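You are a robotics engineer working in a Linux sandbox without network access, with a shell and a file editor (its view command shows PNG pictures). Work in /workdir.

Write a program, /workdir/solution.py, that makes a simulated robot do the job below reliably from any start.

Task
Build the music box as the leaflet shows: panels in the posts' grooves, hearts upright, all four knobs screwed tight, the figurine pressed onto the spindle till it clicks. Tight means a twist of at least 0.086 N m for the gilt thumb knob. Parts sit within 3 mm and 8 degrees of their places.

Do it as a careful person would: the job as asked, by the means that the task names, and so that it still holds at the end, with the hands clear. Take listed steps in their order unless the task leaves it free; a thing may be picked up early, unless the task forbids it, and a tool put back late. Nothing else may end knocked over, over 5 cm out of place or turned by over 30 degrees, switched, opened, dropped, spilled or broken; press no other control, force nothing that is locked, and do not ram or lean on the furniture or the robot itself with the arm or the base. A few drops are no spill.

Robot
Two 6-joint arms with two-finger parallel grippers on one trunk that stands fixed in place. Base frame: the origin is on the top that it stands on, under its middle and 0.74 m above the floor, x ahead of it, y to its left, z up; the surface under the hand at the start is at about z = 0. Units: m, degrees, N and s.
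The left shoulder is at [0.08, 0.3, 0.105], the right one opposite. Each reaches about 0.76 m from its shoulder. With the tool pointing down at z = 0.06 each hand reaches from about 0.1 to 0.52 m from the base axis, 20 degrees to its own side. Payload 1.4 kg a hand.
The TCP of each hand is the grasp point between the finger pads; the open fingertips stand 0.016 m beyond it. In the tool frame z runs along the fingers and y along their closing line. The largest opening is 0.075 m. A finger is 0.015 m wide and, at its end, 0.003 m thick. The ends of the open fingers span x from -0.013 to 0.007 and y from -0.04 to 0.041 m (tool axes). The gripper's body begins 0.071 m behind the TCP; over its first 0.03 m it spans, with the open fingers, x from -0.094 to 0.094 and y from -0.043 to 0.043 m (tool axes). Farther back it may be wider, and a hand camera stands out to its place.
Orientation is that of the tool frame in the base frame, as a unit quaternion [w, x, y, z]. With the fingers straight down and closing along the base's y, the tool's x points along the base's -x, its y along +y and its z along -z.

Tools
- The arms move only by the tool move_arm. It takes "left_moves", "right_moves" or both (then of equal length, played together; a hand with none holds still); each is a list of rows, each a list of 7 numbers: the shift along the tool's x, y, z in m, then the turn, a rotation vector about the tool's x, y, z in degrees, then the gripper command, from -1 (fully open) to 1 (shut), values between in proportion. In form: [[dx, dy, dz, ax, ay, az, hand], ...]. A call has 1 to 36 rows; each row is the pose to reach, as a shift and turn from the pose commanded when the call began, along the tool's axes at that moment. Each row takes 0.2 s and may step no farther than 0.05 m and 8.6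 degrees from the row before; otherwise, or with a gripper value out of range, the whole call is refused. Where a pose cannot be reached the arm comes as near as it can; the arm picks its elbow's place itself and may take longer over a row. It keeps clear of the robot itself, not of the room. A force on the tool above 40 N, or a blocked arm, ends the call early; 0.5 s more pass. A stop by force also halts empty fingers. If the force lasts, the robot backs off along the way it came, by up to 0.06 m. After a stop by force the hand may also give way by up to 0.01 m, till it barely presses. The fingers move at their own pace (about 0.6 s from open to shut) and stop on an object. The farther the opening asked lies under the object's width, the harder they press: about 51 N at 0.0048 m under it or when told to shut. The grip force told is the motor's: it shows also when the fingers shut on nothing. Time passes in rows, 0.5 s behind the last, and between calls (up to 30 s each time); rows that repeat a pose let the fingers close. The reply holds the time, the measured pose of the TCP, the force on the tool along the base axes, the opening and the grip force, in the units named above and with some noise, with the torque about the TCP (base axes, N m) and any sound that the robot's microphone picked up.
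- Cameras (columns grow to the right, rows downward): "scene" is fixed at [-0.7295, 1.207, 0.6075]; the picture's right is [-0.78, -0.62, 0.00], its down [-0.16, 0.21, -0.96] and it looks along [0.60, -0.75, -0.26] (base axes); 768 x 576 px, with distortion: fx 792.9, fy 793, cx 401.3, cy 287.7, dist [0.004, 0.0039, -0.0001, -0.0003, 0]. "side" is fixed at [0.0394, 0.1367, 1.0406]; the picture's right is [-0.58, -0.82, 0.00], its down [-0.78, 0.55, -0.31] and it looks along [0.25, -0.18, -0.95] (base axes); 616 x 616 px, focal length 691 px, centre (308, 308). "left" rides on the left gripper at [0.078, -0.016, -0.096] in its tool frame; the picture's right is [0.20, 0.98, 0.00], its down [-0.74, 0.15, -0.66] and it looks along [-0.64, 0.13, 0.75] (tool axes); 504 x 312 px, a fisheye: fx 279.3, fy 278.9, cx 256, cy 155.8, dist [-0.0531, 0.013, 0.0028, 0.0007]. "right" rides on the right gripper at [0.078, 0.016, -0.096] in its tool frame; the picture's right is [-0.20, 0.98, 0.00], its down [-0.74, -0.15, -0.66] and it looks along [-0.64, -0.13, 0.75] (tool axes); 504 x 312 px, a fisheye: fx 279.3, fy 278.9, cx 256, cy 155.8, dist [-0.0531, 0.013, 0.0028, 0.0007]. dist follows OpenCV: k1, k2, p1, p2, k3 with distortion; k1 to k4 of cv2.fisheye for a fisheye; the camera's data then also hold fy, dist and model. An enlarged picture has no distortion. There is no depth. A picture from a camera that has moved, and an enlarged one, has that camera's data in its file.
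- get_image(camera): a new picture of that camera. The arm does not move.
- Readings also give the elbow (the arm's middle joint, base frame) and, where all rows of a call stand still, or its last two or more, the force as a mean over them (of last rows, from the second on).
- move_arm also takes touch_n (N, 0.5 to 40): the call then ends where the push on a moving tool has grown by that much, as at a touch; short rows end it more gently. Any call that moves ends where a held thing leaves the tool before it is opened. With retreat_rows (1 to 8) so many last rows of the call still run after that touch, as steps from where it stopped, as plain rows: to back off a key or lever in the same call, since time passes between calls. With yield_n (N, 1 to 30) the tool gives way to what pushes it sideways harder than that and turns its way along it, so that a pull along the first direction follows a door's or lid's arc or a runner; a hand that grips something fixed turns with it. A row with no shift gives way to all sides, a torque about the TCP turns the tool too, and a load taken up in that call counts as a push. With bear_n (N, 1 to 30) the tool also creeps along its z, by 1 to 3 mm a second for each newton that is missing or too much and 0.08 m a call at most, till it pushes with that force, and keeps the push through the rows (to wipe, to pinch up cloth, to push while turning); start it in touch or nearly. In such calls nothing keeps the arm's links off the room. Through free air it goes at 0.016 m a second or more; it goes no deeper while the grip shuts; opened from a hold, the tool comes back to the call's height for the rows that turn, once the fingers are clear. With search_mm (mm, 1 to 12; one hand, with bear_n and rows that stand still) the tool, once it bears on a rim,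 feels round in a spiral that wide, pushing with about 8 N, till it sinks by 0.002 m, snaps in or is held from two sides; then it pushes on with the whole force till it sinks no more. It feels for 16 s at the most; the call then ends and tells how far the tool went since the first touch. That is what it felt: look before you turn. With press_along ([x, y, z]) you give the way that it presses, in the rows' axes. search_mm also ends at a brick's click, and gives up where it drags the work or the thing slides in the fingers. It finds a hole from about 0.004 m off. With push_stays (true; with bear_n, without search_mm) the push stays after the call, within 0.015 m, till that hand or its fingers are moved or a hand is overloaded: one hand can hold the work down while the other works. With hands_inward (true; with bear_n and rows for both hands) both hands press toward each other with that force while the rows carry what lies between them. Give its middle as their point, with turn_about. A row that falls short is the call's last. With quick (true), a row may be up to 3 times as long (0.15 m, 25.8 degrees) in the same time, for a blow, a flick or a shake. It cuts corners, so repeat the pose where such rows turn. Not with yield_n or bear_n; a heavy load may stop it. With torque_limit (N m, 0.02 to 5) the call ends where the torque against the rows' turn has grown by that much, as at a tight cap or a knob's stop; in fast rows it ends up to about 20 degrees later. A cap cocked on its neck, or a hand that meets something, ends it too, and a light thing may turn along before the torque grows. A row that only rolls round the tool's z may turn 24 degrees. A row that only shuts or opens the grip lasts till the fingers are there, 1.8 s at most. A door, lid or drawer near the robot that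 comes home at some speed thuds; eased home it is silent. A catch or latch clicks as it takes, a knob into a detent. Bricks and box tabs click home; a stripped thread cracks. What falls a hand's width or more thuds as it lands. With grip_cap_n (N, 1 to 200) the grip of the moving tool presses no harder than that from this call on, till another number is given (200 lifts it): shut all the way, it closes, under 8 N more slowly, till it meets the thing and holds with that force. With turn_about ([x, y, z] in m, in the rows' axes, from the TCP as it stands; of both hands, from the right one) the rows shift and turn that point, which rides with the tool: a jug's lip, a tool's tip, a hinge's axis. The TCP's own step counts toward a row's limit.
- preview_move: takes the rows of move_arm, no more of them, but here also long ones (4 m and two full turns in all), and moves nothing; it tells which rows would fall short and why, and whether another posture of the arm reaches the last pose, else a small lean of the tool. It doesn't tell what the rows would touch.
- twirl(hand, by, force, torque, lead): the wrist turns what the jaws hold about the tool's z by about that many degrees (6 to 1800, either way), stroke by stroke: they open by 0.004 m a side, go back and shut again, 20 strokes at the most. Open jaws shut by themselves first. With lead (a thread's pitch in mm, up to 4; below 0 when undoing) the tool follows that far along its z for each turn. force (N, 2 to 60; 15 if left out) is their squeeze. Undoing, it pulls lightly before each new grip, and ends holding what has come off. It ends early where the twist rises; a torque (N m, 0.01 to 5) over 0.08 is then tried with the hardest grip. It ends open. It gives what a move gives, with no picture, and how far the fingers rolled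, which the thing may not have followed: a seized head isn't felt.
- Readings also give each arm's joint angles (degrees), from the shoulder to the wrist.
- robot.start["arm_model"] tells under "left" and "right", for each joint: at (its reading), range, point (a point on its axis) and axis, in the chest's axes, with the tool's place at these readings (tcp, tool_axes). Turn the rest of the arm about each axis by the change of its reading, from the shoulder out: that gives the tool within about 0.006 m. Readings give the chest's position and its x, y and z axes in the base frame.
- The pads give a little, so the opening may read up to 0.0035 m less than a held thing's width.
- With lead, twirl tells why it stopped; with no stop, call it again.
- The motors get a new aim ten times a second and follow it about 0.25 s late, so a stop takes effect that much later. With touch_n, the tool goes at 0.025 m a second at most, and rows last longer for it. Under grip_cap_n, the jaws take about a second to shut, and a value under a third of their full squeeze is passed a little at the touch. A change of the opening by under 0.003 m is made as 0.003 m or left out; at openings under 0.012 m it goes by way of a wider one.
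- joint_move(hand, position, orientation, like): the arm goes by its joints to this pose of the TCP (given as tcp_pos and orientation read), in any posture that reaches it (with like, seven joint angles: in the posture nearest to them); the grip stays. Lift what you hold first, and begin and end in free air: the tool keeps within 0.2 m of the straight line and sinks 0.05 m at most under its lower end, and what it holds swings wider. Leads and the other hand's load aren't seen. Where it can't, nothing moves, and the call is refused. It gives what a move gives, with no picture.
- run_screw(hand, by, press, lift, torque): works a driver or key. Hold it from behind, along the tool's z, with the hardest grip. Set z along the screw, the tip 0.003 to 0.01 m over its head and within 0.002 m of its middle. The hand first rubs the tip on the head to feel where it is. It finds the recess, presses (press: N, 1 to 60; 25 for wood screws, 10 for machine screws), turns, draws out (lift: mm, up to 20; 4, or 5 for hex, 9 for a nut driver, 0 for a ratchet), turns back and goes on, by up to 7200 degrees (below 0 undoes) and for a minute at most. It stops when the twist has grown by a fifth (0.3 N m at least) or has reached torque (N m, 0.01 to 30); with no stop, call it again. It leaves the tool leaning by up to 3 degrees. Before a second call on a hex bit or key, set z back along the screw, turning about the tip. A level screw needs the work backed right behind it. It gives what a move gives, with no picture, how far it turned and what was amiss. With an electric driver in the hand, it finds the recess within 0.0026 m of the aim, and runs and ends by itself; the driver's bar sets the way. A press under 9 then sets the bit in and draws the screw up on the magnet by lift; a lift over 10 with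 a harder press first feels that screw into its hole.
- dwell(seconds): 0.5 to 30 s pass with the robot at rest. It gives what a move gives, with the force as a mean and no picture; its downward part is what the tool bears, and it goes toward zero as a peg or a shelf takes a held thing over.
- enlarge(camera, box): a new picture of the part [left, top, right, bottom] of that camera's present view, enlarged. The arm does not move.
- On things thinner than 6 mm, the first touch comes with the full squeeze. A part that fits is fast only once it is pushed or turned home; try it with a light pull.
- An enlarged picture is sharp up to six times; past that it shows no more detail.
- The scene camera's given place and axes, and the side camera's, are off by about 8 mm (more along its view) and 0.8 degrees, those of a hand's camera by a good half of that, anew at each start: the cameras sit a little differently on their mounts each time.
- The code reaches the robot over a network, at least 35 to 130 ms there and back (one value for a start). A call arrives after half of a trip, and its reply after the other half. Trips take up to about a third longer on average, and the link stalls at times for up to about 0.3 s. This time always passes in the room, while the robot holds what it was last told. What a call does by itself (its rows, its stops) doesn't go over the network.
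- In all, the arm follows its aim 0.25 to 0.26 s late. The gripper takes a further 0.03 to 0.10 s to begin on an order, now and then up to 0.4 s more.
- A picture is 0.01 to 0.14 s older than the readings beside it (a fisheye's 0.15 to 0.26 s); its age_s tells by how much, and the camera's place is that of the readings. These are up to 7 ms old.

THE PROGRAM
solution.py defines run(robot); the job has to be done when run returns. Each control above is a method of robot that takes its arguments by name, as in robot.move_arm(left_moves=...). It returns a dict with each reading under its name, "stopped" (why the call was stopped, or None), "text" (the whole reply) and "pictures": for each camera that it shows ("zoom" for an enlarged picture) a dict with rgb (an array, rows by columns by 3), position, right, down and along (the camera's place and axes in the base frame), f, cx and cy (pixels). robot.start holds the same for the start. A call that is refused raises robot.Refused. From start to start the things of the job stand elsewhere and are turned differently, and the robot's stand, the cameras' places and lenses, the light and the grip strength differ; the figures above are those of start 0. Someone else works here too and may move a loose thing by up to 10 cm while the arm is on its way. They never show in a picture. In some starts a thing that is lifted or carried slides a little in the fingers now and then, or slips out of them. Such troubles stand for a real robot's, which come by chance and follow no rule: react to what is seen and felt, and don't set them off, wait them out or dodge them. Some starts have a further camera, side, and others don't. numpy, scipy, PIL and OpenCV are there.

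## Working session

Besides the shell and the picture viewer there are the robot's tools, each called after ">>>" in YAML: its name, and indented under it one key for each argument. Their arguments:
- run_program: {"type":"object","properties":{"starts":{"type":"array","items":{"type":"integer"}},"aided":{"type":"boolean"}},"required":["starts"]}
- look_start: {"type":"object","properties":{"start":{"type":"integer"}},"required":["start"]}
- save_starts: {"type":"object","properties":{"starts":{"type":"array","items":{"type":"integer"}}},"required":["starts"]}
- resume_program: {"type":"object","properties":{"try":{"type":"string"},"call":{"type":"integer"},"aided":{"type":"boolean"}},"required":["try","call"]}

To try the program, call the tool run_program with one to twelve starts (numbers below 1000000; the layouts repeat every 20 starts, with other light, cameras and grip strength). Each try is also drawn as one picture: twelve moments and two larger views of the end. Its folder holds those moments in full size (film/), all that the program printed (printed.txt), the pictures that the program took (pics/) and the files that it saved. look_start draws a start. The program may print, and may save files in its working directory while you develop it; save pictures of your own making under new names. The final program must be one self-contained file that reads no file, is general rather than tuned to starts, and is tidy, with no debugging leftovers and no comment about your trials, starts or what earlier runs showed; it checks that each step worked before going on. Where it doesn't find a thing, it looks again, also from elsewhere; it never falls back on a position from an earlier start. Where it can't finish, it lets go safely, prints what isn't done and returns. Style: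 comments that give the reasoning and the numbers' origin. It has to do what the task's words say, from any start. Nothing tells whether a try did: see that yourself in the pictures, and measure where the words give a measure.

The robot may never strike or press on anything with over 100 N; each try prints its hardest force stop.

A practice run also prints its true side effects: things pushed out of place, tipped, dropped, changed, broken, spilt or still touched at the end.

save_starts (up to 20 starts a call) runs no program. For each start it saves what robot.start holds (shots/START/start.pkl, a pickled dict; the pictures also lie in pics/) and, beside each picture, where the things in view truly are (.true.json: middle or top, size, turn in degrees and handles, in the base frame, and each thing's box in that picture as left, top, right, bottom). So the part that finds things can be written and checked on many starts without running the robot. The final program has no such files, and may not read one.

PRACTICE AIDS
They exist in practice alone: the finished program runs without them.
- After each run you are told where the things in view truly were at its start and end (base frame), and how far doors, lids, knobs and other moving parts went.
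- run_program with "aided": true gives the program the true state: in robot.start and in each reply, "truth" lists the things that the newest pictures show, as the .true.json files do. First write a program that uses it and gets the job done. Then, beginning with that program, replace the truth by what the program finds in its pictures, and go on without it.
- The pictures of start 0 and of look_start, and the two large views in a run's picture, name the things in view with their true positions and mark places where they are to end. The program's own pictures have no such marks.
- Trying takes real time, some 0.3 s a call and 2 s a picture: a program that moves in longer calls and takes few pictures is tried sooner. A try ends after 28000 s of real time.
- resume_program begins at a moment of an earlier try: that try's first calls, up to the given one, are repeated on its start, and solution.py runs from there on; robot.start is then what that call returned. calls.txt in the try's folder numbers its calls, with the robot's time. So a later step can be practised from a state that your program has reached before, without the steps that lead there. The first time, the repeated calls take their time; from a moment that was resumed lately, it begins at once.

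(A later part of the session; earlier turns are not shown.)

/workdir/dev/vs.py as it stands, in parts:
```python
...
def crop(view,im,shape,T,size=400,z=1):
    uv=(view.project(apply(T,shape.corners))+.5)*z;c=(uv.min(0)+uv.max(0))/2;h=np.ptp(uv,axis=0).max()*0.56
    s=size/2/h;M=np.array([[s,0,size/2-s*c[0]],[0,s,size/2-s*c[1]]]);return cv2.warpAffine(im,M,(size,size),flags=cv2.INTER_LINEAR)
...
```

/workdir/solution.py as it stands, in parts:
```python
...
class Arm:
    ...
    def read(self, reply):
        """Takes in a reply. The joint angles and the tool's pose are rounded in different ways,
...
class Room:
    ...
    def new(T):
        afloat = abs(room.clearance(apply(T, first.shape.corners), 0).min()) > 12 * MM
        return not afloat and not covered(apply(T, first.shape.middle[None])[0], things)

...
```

>>> run_program:
  starts: [96,82,60,63,71,88]
  aided: false

```text
start 96: the program ran to its end; ended at 1593 s after 776 calls; force stops 0; side effects: none; picture: runs/049_start96/film.png
truly, at the start (base frame, m): musical movement middle [0.388, 0.171, 0.054], turned -93.0 degrees; grooved corner post middle [0.338, 0.185, 0.043], turned 5.0 degrees; grooved corner post middle [0.478, -0.025, 0.043], turned -158.0 degrees; grooved corner post middle [0.153, 0.156, 0.01], turned -84.0 degrees; grooved corner post middle [0.263, -0.075, 0.043], turned 44.0 degrees; long striped panel middle [0.42, 0.29, 0.041], turned -90.0 degrees; long striped panel middle [0.36, 0.29, 0.041], turned -90.0 degrees; short striped panel middle [0.3, 0.29, 0.041], turned -90.0 degrees; short striped panel middle [0.24, 0.29, 0.041], turned -90.0 degrees; music box deck middle [0.431, -0.273, 0.027], turned 8.0 degrees; gilt thumb knob middle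 [0.27, -0.17, 0.028], turned -90.0 degrees; gilt thumb knob middle [0.27, -0.225, 0.028], turned -90.0 degrees; gilt thumb knob middle [0.27, -0.28, 0.028], turned -90.0 degrees; gilt thumb knob middle [0.27, -0.335, 0.028], turned -90.0 degrees; turntable figurine middle [0.287, -0.382, 0.034], turned 15.0 degrees; pink baby t-shirt middle [0.268, 0.526, 0.034], its own corners (two of the hem, then the upper outer ends) [[0.22, 0.487, 0.002], [0.251, 0.504, 0.002], [0.348, 0.475, 0.006], [0.231, 0.616, 0.001]], the middle of its top edge [0.348, 0.569, 0.008], 23% lying open
truly, at the end (base frame, m): musical movement middle [0.345, -0.02, 0.067], turned -91.0 degrees; grooved corner post middle [0.31, 0.028, 0.053], turned -92.0 degrees; grooved corner post middle [0.382, 0.027, 0.053], turned 179.0 degrees; grooved corner post middle [0.381, -0.068, 0.053], turned 88.0 degrees; grooved corner post middle [0.308, -0.068, 0.053], turned -1.0 degrees; long striped panel middle [0.381, -0.021, 0.054], turned -91.0 degrees; long striped panel middle [0.309, -0.02, 0.054], turned 89.0 degrees; short striped panel middle [0.346, 0.028, 0.054], turned -1.0 degrees; short striped panel middle [0.344, -0.068, 0.054], turned 0.0 degrees; music box deck middle [0.345, -0.021, 0.086], turned 90.0 degrees; gilt thumb knob middle [0.309, -0.068, 0.093], turned 57.0 degrees; gilt thumb knob middle [0.31, 0.028, 0.093], turned 47.0 degrees; gilt thumb knob middle [0.382, 0.027, 0.093], turned 15.0 degrees; gilt thumb knob middle [0.381, -0.069, 0.093], turned 37.0 degrees; turntable figurine middle [0.345, -0.02, 0.127], turned -90.0 degrees; pink baby t-shirt middle [0.268, 0.526, 0.034], its own corners (two of the hem, then the upper outer ends) [[0.22, 0.487, 0.002], [0.251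, 0.504, 0.002], [0.348, 0.475, 0.006], [0.231, 0.616, 0.001]], the middle of its top edge [0.348, 0.569, 0.008], 23% lying open
The music box is built.

start 82: the program ran to its end; ended at 1595 s after 768 calls; force stops 0; side effects: none; picture: runs/049_start82/film.png
truly, at the start (base frame, m): musical movement middle [0.368, 0.098, 0.054], turned -108.0 degrees; grooved corner post middle [0.268, 0.05, 0.043], turned 93.0 degrees; grooved corner post middle [0.392, -0.161, 0.043], turned -91.0 degrees; grooved corner post middle [0.143, -0.062, 0.043], turned -148.0 degrees; grooved corner post middle [0.152, 0.058, 0.043], turned -113.0 degrees; long striped panel middle [0.37, 0.24, 0.041], turned -90.0 degrees; long striped panel middle [0.31, 0.24, 0.041], turned -90.0 degrees; short striped panel middle [0.25, 0.24, 0.041], turned -90.0 degrees; short striped panel middle [0.19, 0.24, 0.041], turned -90.0 degrees; music box deck middle [0.335, -0.295, 0.027], turned -90.0 degrees; gilt thumb knob middle [0.22, -0.22, 0.028], turned -90.0 degrees; gilt thumb knob middle [0.22, -0.275, 0.028], turned -90.0 degrees; gilt thumb knob middle [0.22, -0.33, 0.028], turned -90.0 degrees; gilt thumb knob middle [0.22, -0.385, 0.028], turned -90.0 degrees; turntable figurine middle [0.285, -0.41, 0.034], turned -46.0 degrees; pink baby t-shirt middle [0.218, 0.476, 0.034], its own corners (two of the hem, then the upper outer ends) [[0.17, 0.437, 0.002], [0.201, 0.454, 0.002], [0.298, 0.425, 0.006], [0.181, 0.566, 0.001]], the middle of its top edge [0.298, 0.519, 0.008], 23% lying open
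truly, at the end (base frame, m): musical movement middle [0.295, -0.07, 0.067], turned -90.0 degrees; grooved corner post middle [0.259, -0.117, 0.053], turned 0.0 degrees; grooved corner post middle [0.26, -0.021, 0.053], turned -91.0 degrees; grooved corner post middle [0.331, -0.118, 0.053], turned 90.0 degrees; grooved corner post middle [0.332, -0.022, 0.053], turned 179.0 degrees; long striped panel middle [0.26, -0.069, 0.054], turned -90.0 degrees; long striped panel middle [0.331, -0.07, 0.054], turned -91.0 degrees; short striped panel middle [0.296, -0.021, 0.054], turned -1.0 degrees; short striped panel middle [0.295, -0.118, 0.054], turned 179.0 degrees; music box deck middle [0.296, -0.07, 0.086], turned -91.0 degrees; gilt thumb knob middle [0.332, -0.022, 0.093], turned 33.0 degrees; gilt thumb knob middle [0.259, -0.118, 0.093], turned 32.0 degrees; gilt thumb knob middle [0.331, -0.118, 0.093], turned 61.0 degrees; gilt thumb knob middle [0.26, -0.022, 0.093], turned 108.0 degrees; turntable figurine middle [0.295, -0.07, 0.127], turned -90.0 degrees; pink baby t-shirt middle [0.218, 0.476, 0.034], its own corners (two of the hem, then the upper outer ends) [[0.17, 0.437, 0.002], [0.201, 0.454, 0.002], [0.298, 0.425, 0.006], [0.181, 0.566, 0.001]], the middle of its top edge [0.298, 0.519, 0.008], 23% lying open
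The music box is built.

start 60: the program ran to its end; ended at 1452 s after 711 calls; force stops 0; side effects: none; picture: runs/049_start60/film.png
truly, at the start (base frame, m): musical movement middle [0.437, 0.118, 0.054], turned 177.0 degrees; grooved corner post middle [0.384, 0.07, 0.043], turned -78.0 degrees; grooved corner post middle [0.429, -0.099, 0.043], turned -157.0 degrees; grooved corner post middle [0.158, -0.073, 0.025], turned -150.0 degrees; grooved corner post middle [0.152, -0.03, 0.025], turned -102.0 degrees; long striped panel middle [0.42, 0.24, 0.041], turned -90.0 degrees; long striped panel middle [0.36, 0.24, 0.041], turned -90.0 degrees; short striped panel middle [0.3, 0.24, 0.041], turned -90.0 degrees; short striped panel middle [0.24, 0.24, 0.041], turned -90.0 degrees; music box deck middle [0.385, -0.295, 0.027], turned -90.0 degrees; gilt thumb knob middle [0.27, -0.22, 0.028], turned -90.0 degrees; gilt thumb knob middle [0.27, -0.275, 0.028], turned -90.0 degrees; gilt thumb knob middle [0.27, -0.33, 0.028], turned -90.0 degrees; gilt thumb knob middle [0.27, -0.385, 0.028], turned -90.0 degrees; turntable figurine middle [0.476, -0.295, 0.034], turned 154.0 degrees; pink baby t-shirt middle [0.268, 0.476, 0.034], its own corners (two of the hem, then the upper outer ends) [[0.22, 0.437, 0.002], [0.251, 0.454, 0.002], [0.348, 0.425, 0.006], [0.231, 0.566, 0.001]], the middle of its top edge [0.348, 0.519, 0.008], 23% lying open
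truly, at the end (base frame, m): musical movement middle [0.345, -0.07, 0.067], turned -91.0 degrees; grooved corner post middle [0.309, -0.022, 0.053], turned -90.0 degrees; grooved corner post middle [0.308, -0.117, 0.053], turned -1.0 degrees; grooved corner post middle [0.382, -0.023, 0.053], turned 180.0 degrees; grooved corner post middle [0.381, -0.118, 0.053], turned 90.0 degrees; long striped panel middle [0.381, -0.071, 0.054], turned -91.0 degrees; long striped panel middle [0.309, -0.07, 0.054], turned -91.0 degrees; short striped panel middle [0.344, -0.118, 0.054], turned 179.0 degrees; short striped panel middle [0.345, -0.022, 0.054], turned -1.0 degrees; music box deck middle [0.345, -0.07, 0.086], turned -91.0 degrees; gilt thumb knob middle [0.309, -0.022, 0.093], turned 25.0 degrees; gilt thumb knob middle [0.381, -0.022, 0.093], turned 27.0 degrees; gilt thumb knob middle [0.309, -0.118, 0.093], turned 86.0 degrees; gilt thumb knob middle [0.381, -0.118, 0.093], turned 31.0 degrees; turntable figurine middle [0.345, -0.07, 0.127], turned -90.0 degrees; pink baby t-shirt middle [0.268, 0.476, 0.034], its own corners (two of the hem, then the upper outer ends) [[0.22, 0.437, 0.002], [0.251, 0.454, 0.002], [0.348, 0.425, 0.006], [0.231, 0.566, 0.001]], the middle of its top edge [0.348, 0.519, 0.008], 23% lying open
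The music box is built.

start 63: the program ran to its end; ended at 1625 s after 772 calls; force stops 0; side effects: none; picture: runs/049_start63/film.png
truly, at the start (base frame, m): musical movement middle [0.452, -0.054, 0.054], turned 94.0 degrees; grooved corner post middle [0.438, 0.03, 0.043], turned -43.0 degrees; grooved corner post middle [0.494, -0.182, 0.043], turned -149.0 degrees; grooved corner post middle [0.168, 0.116, 0.025], turned -64.0 degrees; grooved corner post middle [0.207, 0.095, 0.043], turned -178.0 degrees; long striped panel middle [0.42, 0.24, 0.041], turned -90.0 degrees; long striped panel middle [0.36, 0.24, 0.041], turned -90.0 degrees; short striped panel middle [0.3, 0.24, 0.041], turned -90.0 degrees; short striped panel middle [0.24, 0.24, 0.041], turned -90.0 degrees; music box deck middle [0.374, -0.315, 0.027], turned -176.0 degrees; gilt thumb knob middle [0.27, -0.22, 0.028], turned -90.0 degrees; gilt thumb knob middle [0.27, -0.275, 0.028], turned -90.0 degrees; gilt thumb knob middle [0.27, -0.33, 0.028], turned -90.0 degrees; gilt thumb knob middle [0.27, -0.385, 0.028], turned -90.0 degrees; turntable figurine middle [0.363, -0.478, 0.032], turned -88.0 degrees; pink baby t-shirt middle [0.268, 0.476, 0.034], its own corners (two of the hem, then the upper outer ends) [[0.22, 0.437, 0.002], [0.251, 0.454, 0.002], [0.348, 0.425, 0.006], [0.231, 0.566, 0.001]], the middle of its top edge [0.348, 0.519, 0.008], 23% lying open
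truly, at the end (base frame, m): musical movement middle [0.345, -0.07, 0.067], turned -91.0 degrees; grooved corner post middle [0.31, -0.022, 0.053], turned -92.0 degrees; grooved corner post middle [0.382, -0.023, 0.053], turned 179.0 degrees; grooved corner post middle [0.381, -0.119, 0.053], turned 89.0 degrees; grooved corner post middle [0.309, -0.118, 0.053], turned -1.0 degrees; long striped panel middle [0.381, -0.071, 0.054], turned -91.0 degrees; long striped panel middle [0.309, -0.07, 0.054], turned -91.0 degrees; short striped panel middle [0.346, -0.022, 0.054], turned 0.0 degrees; short striped panel middle [0.345, -0.118, 0.054], turned 179.0 degrees; music box deck middle [0.345, -0.07, 0.086], turned -91.0 degrees; gilt thumb knob middle [0.382, -0.022, 0.093], turned -11.0 degrees; gilt thumb knob middle [0.31, -0.022, 0.093], turned 55.0 degrees; gilt thumb knob middle [0.309, -0.118, 0.093], turned 87.0 degrees; gilt thumb knob middle [0.381, -0.118, 0.093], turned 23.0 degrees; turntable figurine middle [0.345, -0.07, 0.127], turned -90.0 degrees; pink baby t-shirt middle [0.268, 0.476, 0.034], its own corners (two of the hem, then the upper outer ends) [[0.22, 0.437, 0.002], [0.251, 0.454, 0.002], [0.348, 0.425, 0.006], [0.231, 0.566, 0.001]], the middle of its top edge [0.348, 0.519, 0.008], 23% lying open
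Setback: the fingers missed the deck
Setback: the figurine has shifted in the fingers
The music box is built.

start 71: the program ran to its end; ended at 1503 s after 701 calls; force stops 0; side effects: none; picture: runs/049_start71/film.png
truly, at the start (base frame, m): musical movement middle [0.352, 0.129, 0.054], turned 18.0 degrees; grooved corner post middle [0.443, 0.004, 0.043], turned -44.0 degrees; grooved corner post middle [0.405, -0.101, 0.043], turned -90.0 degrees; grooved corner post middle [0.172, -0.144, 0.043], turned -68.0 degrees; grooved corner post middle [0.214, -0.098, 0.043], turned 18.0 degrees; long striped panel middle [0.37, 0.24, 0.041], turned -90.0 degrees; long striped panel middle [0.31, 0.24, 0.041], turned -90.0 degrees; short striped panel middle [0.25, 0.24, 0.041], turned -90.0 degrees; short striped panel middle [0.19, 0.24, 0.041], turned -90.0 degrees; music box deck middle [0.35, -0.314, 0.027], turned 88.0 degrees; gilt thumb knob middle [0.22, -0.22, 0.028], turned -90.0 degrees; gilt thumb knob middle [0.22, -0.275, 0.028], turned -90.0 degrees; gilt thumb knob middle [0.22, -0.33, 0.028], turned -90.0 degrees; gilt thumb knob middle [0.22, -0.385, 0.028], turned -90.0 degrees; turntable figurine middle [0.317, -0.454, 0.034], turned -151.0 degrees; music box plinth middle [0.295, -0.07, 0.055], turned -90.0 degrees
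truly, at the end (base frame, m): musical movement middle [0.295, -0.07, 0.067], turned -90.0 degrees; grooved corner post middle [0.331, -0.119, 0.053], turned 89.0 degrees; grooved corner post middle [0.258, -0.118, 0.053], turned -1.0 degrees; grooved corner post middle [0.332, -0.023, 0.053], turned 179.0 degrees; grooved corner post middle [0.26, -0.022, 0.053], turned -91.0 degrees; long striped panel middle [0.259, -0.07, 0.054], turned 89.0 degrees; long striped panel middle [0.331, -0.07, 0.054], turned -91.0 degrees; short striped panel middle [0.296, -0.022, 0.054], turned -1.0 degrees; short striped panel middle [0.295, -0.118, 0.054], turned 180.0 degrees; music box deck middle [0.295, -0.07, 0.086], turned 89.0 degrees; gilt thumb knob middle [0.259, -0.118, 0.093], turned 23.0 degrees; gilt thumb knob middle [0.331, -0.119, 0.093], turned -106.0 degrees; gilt thumb knob middle [0.26, -0.022, 0.093], turned -67.0 degrees; gilt thumb knob middle [0.332, -0.023, 0.093], turned 94.0 degrees; turntable figurine middle [0.295, -0.07, 0.127], turned -90.0 degrees; pink baby t-shirt middle [0.218, 0.476, 0.034], its own corners (two of the hem, then the upper outer ends) [[0.17, 0.437, 0.002], [0.201, 0.454, 0.002], [0.298, 0.425, 0.006], [0.181, 0.566, 0.001]], the middle of its top edge [0.298, 0.519, 0.008], 23% lying open
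The music box is built.

start 88: the program ran to its end; ended at 2001 s after 965 calls; force stops 0; side effects: none; picture: runs/049_start88/film.png
truly, at the start (base frame, m): musical movement middle [0.347, 0.142, 0.054], turned -55.0 degrees; grooved corner post middle [0.494, -0.01, 0.043], turned 81.0 degrees; grooved corner post middle [0.442, 0.069, 0.043], turned 176.0 degrees; grooved corner post middle [0.261, -0.113, 0.043], turned -5.0 degrees; grooved corner post middle [0.187, 0.007, 0.043], turned -161.0 degrees; long striped panel middle [0.42, 0.24, 0.041], turned -90.0 degrees; long striped panel middle [0.36, 0.24, 0.041], turned -90.0 degrees; short striped panel middle [0.3, 0.24, 0.041], turned -90.0 degrees; short striped panel middle [0.24, 0.24, 0.041], turned -90.0 degrees; music box deck middle [0.385, -0.295, 0.027], turned -90.0 degrees; gilt thumb knob middle [0.27, -0.22, 0.028], turned -90.0 degrees; gilt thumb knob middle [0.27, -0.275, 0.028], turned -90.0 degrees; gilt thumb knob middle [0.27, -0.33, 0.028], turned -90.0 degrees; gilt thumb knob middle [0.27, -0.385, 0.028], turned -90.0 degrees; turntable figurine middle [0.523, -0.366, 0.022], turned 53.0 degrees; pink baby t-shirt middle [0.268, 0.476, 0.034], its own corners (two of the hem, then the upper outer ends) [[0.22, 0.437, 0.002], [0.251, 0.454, 0.002], [0.348, 0.425, 0.006], [0.231, 0.566, 0.001]], the middle of its top edge [0.348, 0.519, 0.008], 23% lying open
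truly, at the end (base frame, m): musical movement middle [0.345, -0.071, 0.067], turned -91.0 degrees; grooved corner post middle [0.383, -0.023, 0.053], turned 179.0 degrees; grooved corner post middle [0.31, -0.022, 0.053], turned -91.0 degrees; grooved corner post middle [0.309, -0.118, 0.053], turned -1.0 degrees; grooved corner post middle [0.381, -0.118, 0.053], turned 89.0 degrees; long striped panel middle [0.382, -0.071, 0.054], turned -91.0 degrees; long striped panel middle [0.31, -0.069, 0.054], turned -91.0 degrees; short striped panel middle [0.345, -0.118, 0.054], turned 179.0 degrees; short striped panel middle [0.347, -0.023, 0.054], turned -1.0 degrees; music box deck middle [0.346, -0.07, 0.086], turned -91.0 degrees; gilt thumb knob middle [0.381, -0.119, 0.093], turned 9.0 degrees; gilt thumb knob middle [0.382, -0.023, 0.093], turned 46.0 degrees; gilt thumb knob middle [0.309, -0.118, 0.093], turned 66.0 degrees; gilt thumb knob middle [0.31, -0.022, 0.093], turned 91.0 degrees; turntable figurine middle [0.345, -0.071, 0.127], turned -90.0 degrees; pink baby t-shirt middle [0.268, 0.476, 0.034], its own corners (two of the hem, then the upper outer ends) [[0.22, 0.437, 0.002], [0.251, 0.454, 0.002], [0.348, 0.425, 0.006], [0.231, 0.566, 0.001]], the middle of its top edge [0.348, 0.519, 0.008], 23% lying open
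Setback: the fingers missed the figurine
Setback: the fingers missed the figurine
Setback: the fingers missed the figurine
Setback: the figurine is not seen where it was
The music box is built.
```

```bash
cd /workdir && cmp solution.py dev/final_049.py && cmp solution.py runs/049_start88/solution.py && echo same; python3 - <<'E'
from PIL import Image
ims=[Image.open('/workdir/runs/049_start%d/film.png'%n).convert('RGB') for n in (96,82,60,63,71,88)]
M=Image.new('RGB',(1280,1200))
for k,i in enumerate(ims): M.paste(i.crop((0,600,640,1000)),((k%2)*640,(k//2)*400))
M.save('/tmp/m.png')
E
```

```text
same
```

View /tmp/m.png

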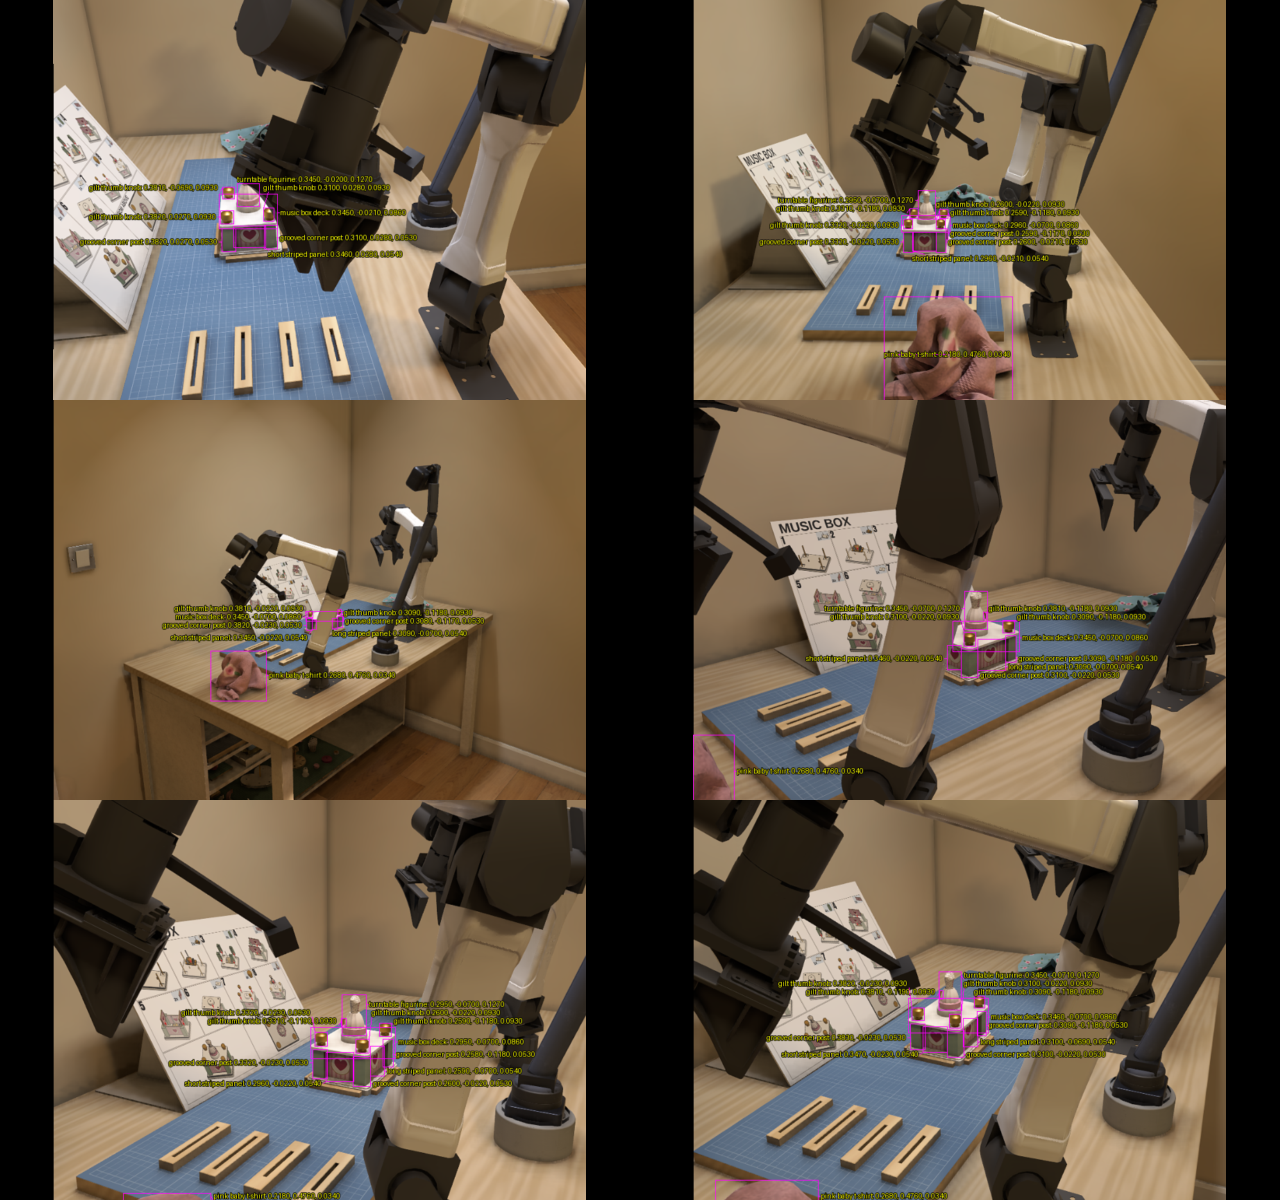

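```bash
cd /workdir && cmp solution.py dev/final_049.py && echo same && wc -l solution.py && python3 -c "import ast;ast.parse(open('solution.py').read());print('ok')" && ls runs | tail -12
```

```text
same
2459 solution.py
ok
044_start97
045_start76
046_start62
046_start69
047_start76
048_start55
049_start60
049_start63
049_start71
049_start82
049_start88
049_start96
```

>>> run_program:
  starts: [73,95,89,77]

```text
start 73: the program ran to its end; ended at 1480 s after 714 calls; force stops 0; side effects: none; picture: runs/050_start73/film.png
truly, at the start (base frame, m): musical movement middle [0.355, 0.097, 0.054], turned 12.0 degrees; grooved corner post middle [0.485, -0.163, 0.043], turned 148.0 degrees; grooved corner post middle [0.321, 0.002, 0.043], turned 41.0 degrees; grooved corner post middle [0.162, 0.048, 0.025], turned -44.0 degrees; grooved corner post middle [0.239, -0.194, 0.043], turned 147.0 degrees; long striped panel middle [0.42, 0.19, 0.041], turned -90.0 degrees; long striped panel middle [0.36, 0.19, 0.041], turned -90.0 degrees; short striped panel middle [0.3, 0.19, 0.041], turned -90.0 degrees; short striped panel middle [0.24, 0.19, 0.041], turned -90.0 degrees; music box deck middle [0.442, -0.442, 0.027], turned 40.0 degrees; gilt thumb knob middle [0.27, -0.27, 0.028], turned -90.0 degrees; gilt thumb knob middle [0.27, -0.325, 0.028], turned -90.0 degrees; gilt thumb knob middle [0.27, -0.38, 0.028], turned -90.0 degrees; gilt thumb knob middle [0.27, -0.435, 0.028], turned -90.0 degrees; turntable figurine middle [0.296, -0.525, 0.034], turned 170.0 degrees; pink baby t-shirt middle [0.268, 0.426, 0.034], its own corners (two of the hem, then the upper outer ends) [[0.22, 0.387, 0.002], [0.251, 0.404, 0.002],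 [0.348, 0.375, 0.006], [0.231, 0.516, 0.001]], the middle of its top edge [0.348, 0.469, 0.008], 23% lying open
truly, at the end (base frame, m): musical movement middle [0.345, -0.12, 0.067], turned -91.0 degrees; grooved corner post middle [0.309, -0.168, 0.053], turned -1.0 degrees; grooved corner post middle [0.31, -0.072, 0.053], turned -91.0 degrees; grooved corner post middle [0.381, -0.169, 0.053], turned 89.0 degrees; long striped panel middle [0.381, -0.121, 0.054], turned -91.0 degrees; long striped panel middle [0.309, -0.119, 0.054], turned -91.0 degrees; short striped panel middle [0.346, -0.072, 0.054], turned 180.0 degrees; short striped panel middle [0.344, -0.168, 0.054], turned 179.0 degrees; music box deck middle [0.345, -0.12, 0.086], turned 89.0 degrees; gilt thumb knob middle [0.31, -0.072, 0.093], turned 18.0 degrees; gilt thumb knob middle [0.382, -0.072, 0.093], turned 56.0 degrees; gilt thumb knob middle [0.309, -0.168, 0.093], turned 88.0 degrees; gilt thumb knob middle [0.381, -0.168, 0.093], turned 18.0 degrees; turntable figurine middle [0.345, -0.12, 0.127], turned -90.0 degrees; pink baby t-shirt middle [0.268, 0.426, 0.034], its own corners (two of the hem, then the upper outer ends) [[0.22, 0.387, 0.002], [0.251, 0.404, 0.002], [0.348, 0.375, 0.006], [0.231, 0.516, 0.001]], the middle of its top edge [0.348, 0.469, 0.008], 23% lying open; rose-print napkin middle [0.29, -0.673, 0.018], its own corners [[0.259, -0.605, 0.001], [0.165, -0.699, 0.003], [0.4, -0.701, 0.001], [0.365, -0.597, 0.002]], 27% lying open
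The music box is built.

start 95: the program ran to its end; ended at 1399 s after 662 calls; force stops 0; side effects: none; picture: runs/050_start95/film.png
truly, at the start (base frame, m): musical movement middle [0.428, 0.023, 0.054], turned -84.0 degrees; grooved corner post middle [0.375, -0.211, 0.043], turned -34.0 degrees; grooved corner post middle [0.441, -0.163, 0.043], turned 147.0 degrees; grooved corner post middle [0.229, -0.015, 0.043], turned -178.0 degrees; grooved corner post middle [0.177, -0.08, 0.043], turned 31.0 degrees; long striped panel middle [0.37, 0.14, 0.041], turned -90.0 degrees; long striped panel middle [0.31, 0.14, 0.041], turned -90.0 degrees; short striped panel middle [0.25, 0.14, 0.041], turned -90.0 degrees; short striped panel middle [0.19, 0.14, 0.041], turned -90.0 degrees; music box deck middle [0.376, -0.391, 0.027], turned 95.0 degrees; gilt thumb knob middle [0.22, -0.32, 0.028], turned -90.0 degrees; gilt thumb knob middle [0.22, -0.375, 0.028], turned -90.0 degrees; gilt thumb knob middle [0.22, -0.43, 0.028], turned -90.0 degrees; gilt thumb knob middle [0.22, -0.485, 0.028], turned -90.0 degrees; turntable figurine middle [0.385, -0.495, 0.034], turned 138.0 degrees; music box plinth middle [0.295, -0.17, 0.055], turned -90.0 degrees
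truly, at the end (base frame, m): musical movement middle [0.295, -0.17, 0.067], turned -90.0 degrees; grooved corner post middle [0.259, -0.122, 0.053], turned -91.0 degrees; grooved corner post middle [0.331, -0.219, 0.053], turned 89.0 degrees; grooved corner post middle [0.332, -0.122, 0.053], turned 180.0 degrees; grooved corner post middle [0.259, -0.218, 0.053], turned -1.0 degrees; long striped panel middle [0.259, -0.169, 0.054], turned -90.0 degrees; long striped panel middle [0.331, -0.17, 0.054], turned -90.0 degrees; short striped panel middle [0.295, -0.121, 0.054], turned 180.0 degrees; short striped panel middle [0.295, -0.219, 0.054], turned 179.0 degrees; music box deck middle [0.295, -0.17, 0.086], turned 89.0 degrees; gilt thumb knob middle [0.259, -0.122, 0.093], turned -84.0 degrees; gilt thumb knob middle [0.331, -0.122, 0.093], turned 104.0 degrees; gilt thumb knob middle [0.259, -0.218, 0.093], turned 34.0 degrees; gilt thumb knob middle [0.331, -0.218, 0.093], turned -66.0 degrees; turntable figurine middle [0.295, -0.17, 0.127], turned -91.0 degrees; pink baby t-shirt middle [0.218, 0.376, 0.034], its own corners (two of the hem, then the upper outer ends) [[0.17, 0.337, 0.002], [0.201, 0.354, 0.002], [0.298, 0.325, 0.006], [0.181, 0.466, 0.001]], the middle of its top edge [0.298, 0.419, 0.008], 23% lying open
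The music box is built.

start 89: the program ran to its end; ended at 1517 s after 708 calls; force stops 0; side effects: none; picture: runs/050_start89/film.png
truly, at the start (base frame, m): musical movement middle [0.399, 0.12, 0.054], turned -117.0 degrees; grooved corner post middle [0.297, 0.032, 0.043], turned 97.0 degrees; grooved corner post middle [0.409, -0.162, 0.043], turned 84.0 degrees; grooved corner post middle [0.167, -0.114, 0.025], turned -14.0 degrees; grooved corner post middle [0.145, 0.043, 0.025], turned -5.0 degrees; long striped panel middle [0.42, 0.24, 0.041], turned -90.0 degrees; long striped panel middle [0.36, 0.24, 0.041], turned -90.0 degrees; short striped panel middle [0.3, 0.24, 0.041], turned -90.0 degrees; short striped panel middle [0.24, 0.24, 0.041], turned -90.0 degrees; music box deck middle [0.427, -0.294, 0.027], turned 22.0 degrees; gilt thumb knob middle [0.27, -0.22, 0.028], turned -90.0 degrees; gilt thumb knob middle [0.27, -0.275, 0.028], turned -90.0 degrees; gilt thumb knob middle [0.27, -0.33, 0.028], turned -90.0 degrees; gilt thumb knob middle [0.27, -0.385, 0.028], turned -90.0 degrees; turntable figurine middle [0.299, -0.467, 0.034], turned 24.0 degrees; pink baby t-shirt middle [0.268, 0.476, 0.034], its own corners (two of the hem, then the upper outer ends) [[0.22, 0.437, 0.002], [0.251, 0.454, 0.002], [0.348, 0.425, 0.006], [0.231, 0.566, 0.001]], the middle of its top edge [0.348, 0.519, 0.008], 23% lying open
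truly, at the end (base frame, m): musical movement middle [0.345, -0.071, 0.067], turned -90.0 degrees; grooved corner post middle [0.309, -0.118, 0.053], turned -1.0 degrees; grooved corner post middle [0.381, -0.119, 0.053], turned 89.0 degrees; grooved corner post middle [0.309, -0.021, 0.053], turned -91.0 degrees; grooved corner post middle [0.382, -0.022, 0.053], turned 179.0 degrees; long striped panel middle [0.309, -0.07, 0.054], turned -90.0 degrees; long striped panel middle [0.381, -0.071, 0.054], turned -90.0 degrees; short striped panel middle [0.345, -0.022, 0.054], turned -1.0 degrees; short striped panel middle [0.345, -0.119, 0.054], turned 179.0 degrees; music box deck middle [0.345, -0.071, 0.086], turned -91.0 degrees; gilt thumb knob middle [0.309, -0.118, 0.093], turned 64.0 degrees; gilt thumb knob middle [0.381, -0.119, 0.093], turned -4.0 degrees; gilt thumb knob middle [0.31, -0.022, 0.093], turned 79.0 degrees; gilt thumb knob middle [0.382, -0.023, 0.093], turned 32.0 degrees; turntable figurine middle [0.345, -0.071, 0.127], turned -92.0 degrees; pink baby t-shirt middle [0.268, 0.476, 0.034], its own corners (two of the hem, then the upper outer ends) [[0.22, 0.437, 0.002], [0.251, 0.454, 0.002], [0.348, 0.425, 0.006], [0.231, 0.566, 0.001]], the middle of its top edge [0.348, 0.519, 0.008], 23% lying open
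The music box is built.

start 77: the program ran to its end; ended at 1816 s after 821 calls; force stops 0; side effects: none; picture: runs/050_start77/film.png
truly, at the start (base frame, m): musical movement middle [0.386, -0.232, 0.054], turned 141.0 degrees; grooved corner post middle [0.34, -0.025, 0.043], turned 5.0 degrees; grooved corner post middle [0.432, 0.002, 0.043], turned -97.0 degrees; grooved corner post middle [0.085, -0.157, 0.01], turned -85.0 degrees; grooved corner post middle [0.186, -0.091, 0.043], turned 91.0 degrees; long striped panel middle [0.37, 0.19, 0.041], turned -90.0 degrees; long striped panel middle [0.31, 0.19, 0.041], turned -90.0 degrees; short striped panel middle [0.25, 0.19, 0.041], turned -90.0 degrees; short striped panel middle [0.19, 0.19, 0.041], turned -90.0 degrees; music box deck middle [0.386, -0.38, 0.027], turned 60.0 degrees; gilt thumb knob middle [0.22, -0.27, 0.028], turned -90.0 degrees; gilt thumb knob middle [0.22, -0.325, 0.028], turned -90.0 degrees; gilt thumb knob middle [0.22, -0.38, 0.028], turned -90.0 degrees; gilt thumb knob middle [0.22, -0.435, 0.028], turned -90.0 degrees; turntable figurine middle [0.259, -0.548, 0.026], turned -130.0 degrees; music box plinth middle [0.295, -0.12, 0.055], turned -90.0 degrees
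truly, at the end (base frame, m): musical movement middle [0.295, -0.12, 0.067], turned -91.0 degrees; grooved corner post middle [0.259, -0.167, 0.053], turned -1.0 degrees; grooved corner post middle [0.332, -0.073, 0.053], turned 180.0 degrees; grooved corner post middle [0.26, -0.071, 0.053], turned -91.0 degrees; grooved corner post middle [0.33, -0.169, 0.053], turned 90.0 degrees; long striped panel middle [0.331, -0.12, 0.054], turned -91.0 degrees; long striped panel middle [0.259, -0.119, 0.054], turned -90.0 degrees; short striped panel middle [0.295, -0.168, 0.054], turned 179.0 degrees; short striped panel middle [0.296, -0.072, 0.054], turned 180.0 degrees; music box deck middle [0.295, -0.12, 0.086], turned 89.0 degrees; gilt thumb knob middle [0.332, -0.072, 0.093], turned -106.0 degrees; gilt thumb knob middle [0.331, -0.168, 0.093], turned -103.0 degrees; gilt thumb knob middle [0.259, -0.167, 0.093], turned 76.0 degrees; gilt thumb knob middle [0.26, -0.071, 0.093], turned 124.0 degrees; turntable figurine middle [0.295, -0.12, 0.127], turned -92.0 degrees; pink baby t-shirt middle [0.218, 0.426, 0.034], its own corners (two of the hem, then the upper outer ends) [[0.17, 0.387, 0.002], [0.201, 0.404, 0.002], [0.298, 0.375, 0.006], [0.181, 0.516, 0.001]], the middle of its top edge [0.298, 0.469, 0.008], 23% lying open
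Setback: the left arm stopped: it fell short
Setback: the post is not seen where it was
Setback: the figurine is not seen where it was
The music box is built.
```

```bash
cd /workdir && cmp solution.py dev/final_049.py && echo same; for s in 73 95 89 77; do echo "== $s"; ls runs/050_start$s runs/050_start$s/film; cat runs/050_start$s/printed.txt; done
```

```text
same
== 73
runs/050_start73:
calls.txt
film
film.png
pics
printed.txt
solution.py

runs/050_start73/film:
00_0s.png
01_39s.png
02_121s.png
03_173s.png
04_247s.png
05_341s.png
06_524s.png
07_726s.png
08_897s.png
09_1050s.png
10_1300s.png
11_1480s.png
The music box is built.
== 95
runs/050_start95:
calls.txt
film
film.png
pics
printed.txt
solution.py

runs/050_start95/film:
00_0s.png
01_41s.png
02_104s.png
03_152s.png
04_230s.png
05_322s.png
06_506s.png
07_703s.png
08_868s.png
09_1013s.png
10_1255s.png
11_1399s.png
The music box is built.
== 89
runs/050_start89:
calls.txt
film
film.png
pics
printed.txt
solution.py

runs/050_start89/film:
00_0s.png
01_40s.png
02_101s.png
03_163s.png
04_245s.png
05_357s.png
06_497s.png
07_687s.png
08_894s.png
09_1108s.png
10_1303s.png
11_1517s.png
The music box is built.
== 77
runs/050_start77:
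calls.txt
film
film.png
pics
printed.txt
solution.py

runs/050_start77/film:
00_0s.png
01_67s.png
02_125s.png
03_202s.png
04_287s.png
05_450s.png
06_624s.png
07_903s.png
08_1061s.png
09_1308s.png
10_1534s.png
11_1816s.png
Setback: the left arm stopped: it fell short
Setback: the post is not seen where it was
Setback: the figurine is not seen where it was
The music box is built.
```

View /workdir/runs/050_start73/film.png

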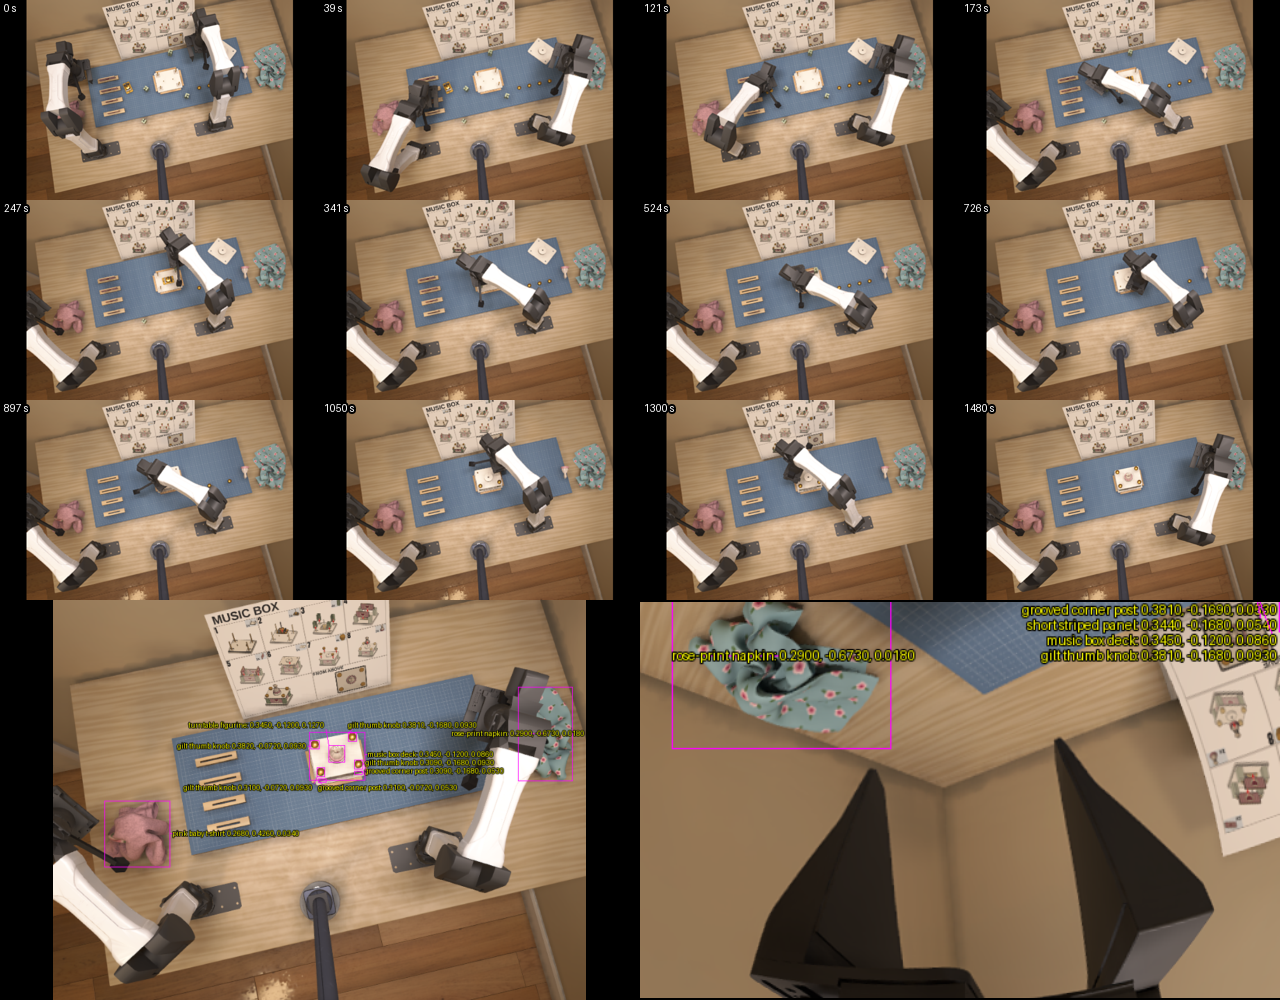

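View /workdir/runs/050_start77/film.png

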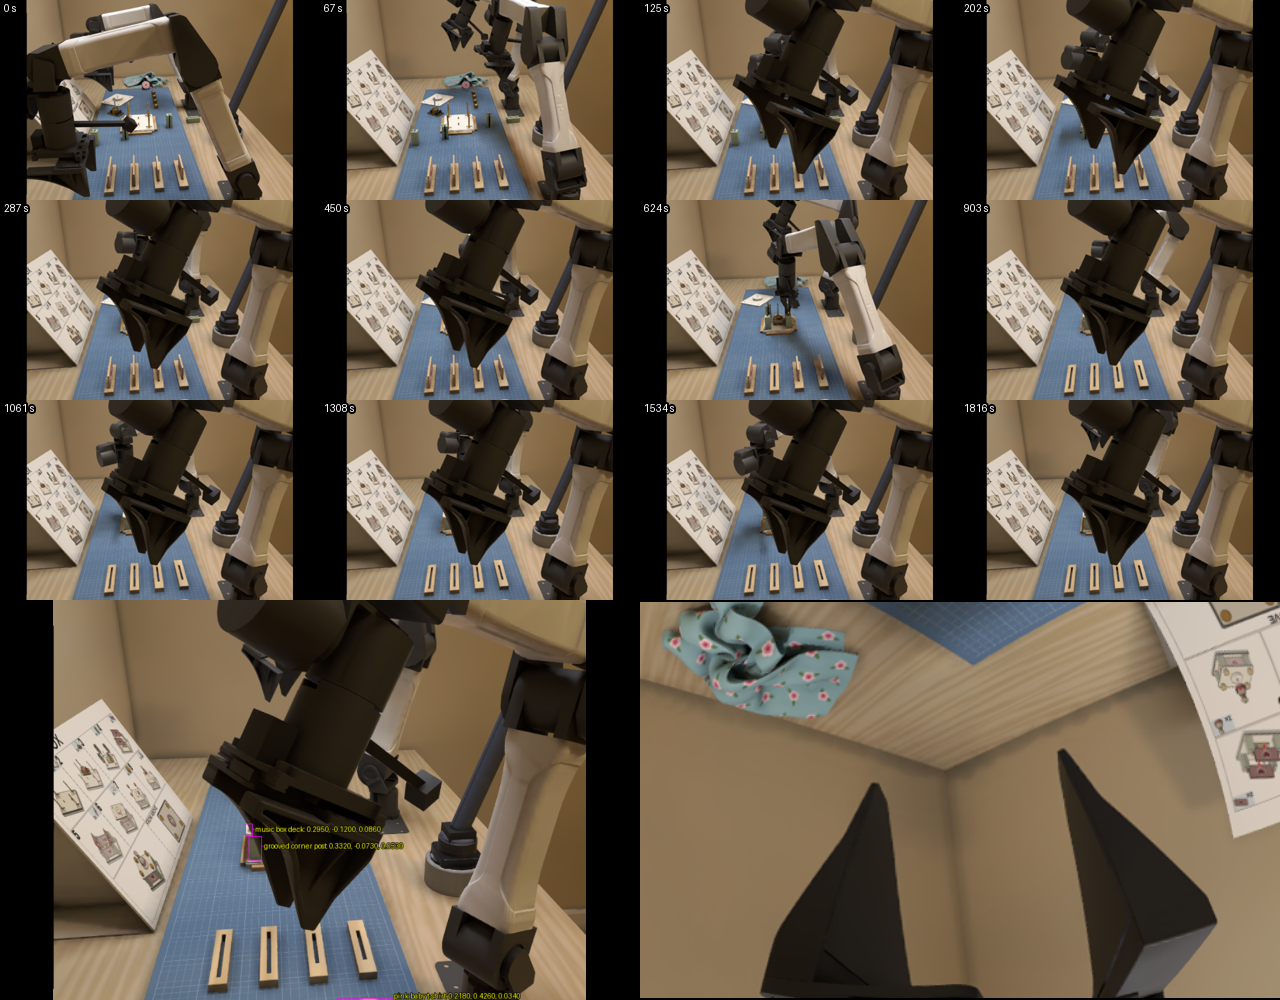

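```bash
cd /workdir && for s in 73 77; do echo "== $s"; ls runs/050_start$s/pics | grep -c png; ls runs/050_start$s/pics | grep png | awk 'NR%12==0' | tr '\n' ' '; echo; ls runs/050_start$s/pics | grep png | tail -8 | tr '\n' ' '; echo; head -3 runs/050_start$s/calls.txt | cut -c1-200; tail -12 runs/050_start$s/calls.txt | cut -c1-200; done; ls runs/050_start73/pics | tail -4; cat "runs/050_start73/pics/$(ls runs/050_start73/pics | grep json | tail -1)"
```

```text
== 73
114
022_zoom.png 054_zoom.png 128_zoom.png 199_zoom.png 265_zoom.png 328_zoom.png 388_zoom.png 554_zoom.png 740_zoom.png 
732_zoom.png 740_zoom.png 744_zoom.png 747_zoom.png 748_zoom.png 769_zoom.png 771_zoom.png 772_zoom.png 
1 0.8 s joint_move
2 0.9 s enlarge
3 1.9 s joint_move
703 1460.4 s move_arm
704 1462.2 s move_arm
705 1464.0 s move_arm
706 1465.8 s move_arm
707 1466.8 s move_arm
708 1467.8 s move_arm
709 1470.4 s move_arm
710 1470.5 s enlarge
711 1474.1 s move_arm
712 1474.2 s enlarge
713 1474.3 s enlarge
714 1480.4 s move_arm
== 77
135
021_zoom.png 057_zoom.png 151_zoom.png 236_zoom.png 295_zoom.png 352_zoom.png 423_zoom.png 477_zoom.png 645_zoom.png 812_zoom.png 862_zoom.png 
846_zoom.png 854_zoom.png 858_zoom.png 861_zoom.png 862_zoom.png 878_zoom.png 881_zoom.png 882_zoom.png 
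1 0.8 s joint_move
2 1.0 s enlarge
3 2.1 s joint_move
810 1798.1 s move_arm
811 1799.9 s move_arm
812 1801.8 s move_arm
813 1802.7 s move_arm
814 1803.8 s move_arm
815 1806.4 s move_arm
816 1806.6 s enlarge
817 1810.5 s move_arm
818 1811.4 s joint_move
819 1811.5 s enlarge
820 1811.7 s enlarge
821 1816.3 s move_arm
771_zoom.json
771_zoom.png
772_zoom.json
772_zoom.png
{"position": [0.2242, -0.2362, 0.1686], "right": [-0.738, 0.6632, -0.1241], "down": [-0.1386, 0.0309, 0.9898], "along": [0.6603, 0.7478, 0.0691], "f": 604.6, "cx": 277.5, "cy": 450.8, "age_s": 0.203}
```

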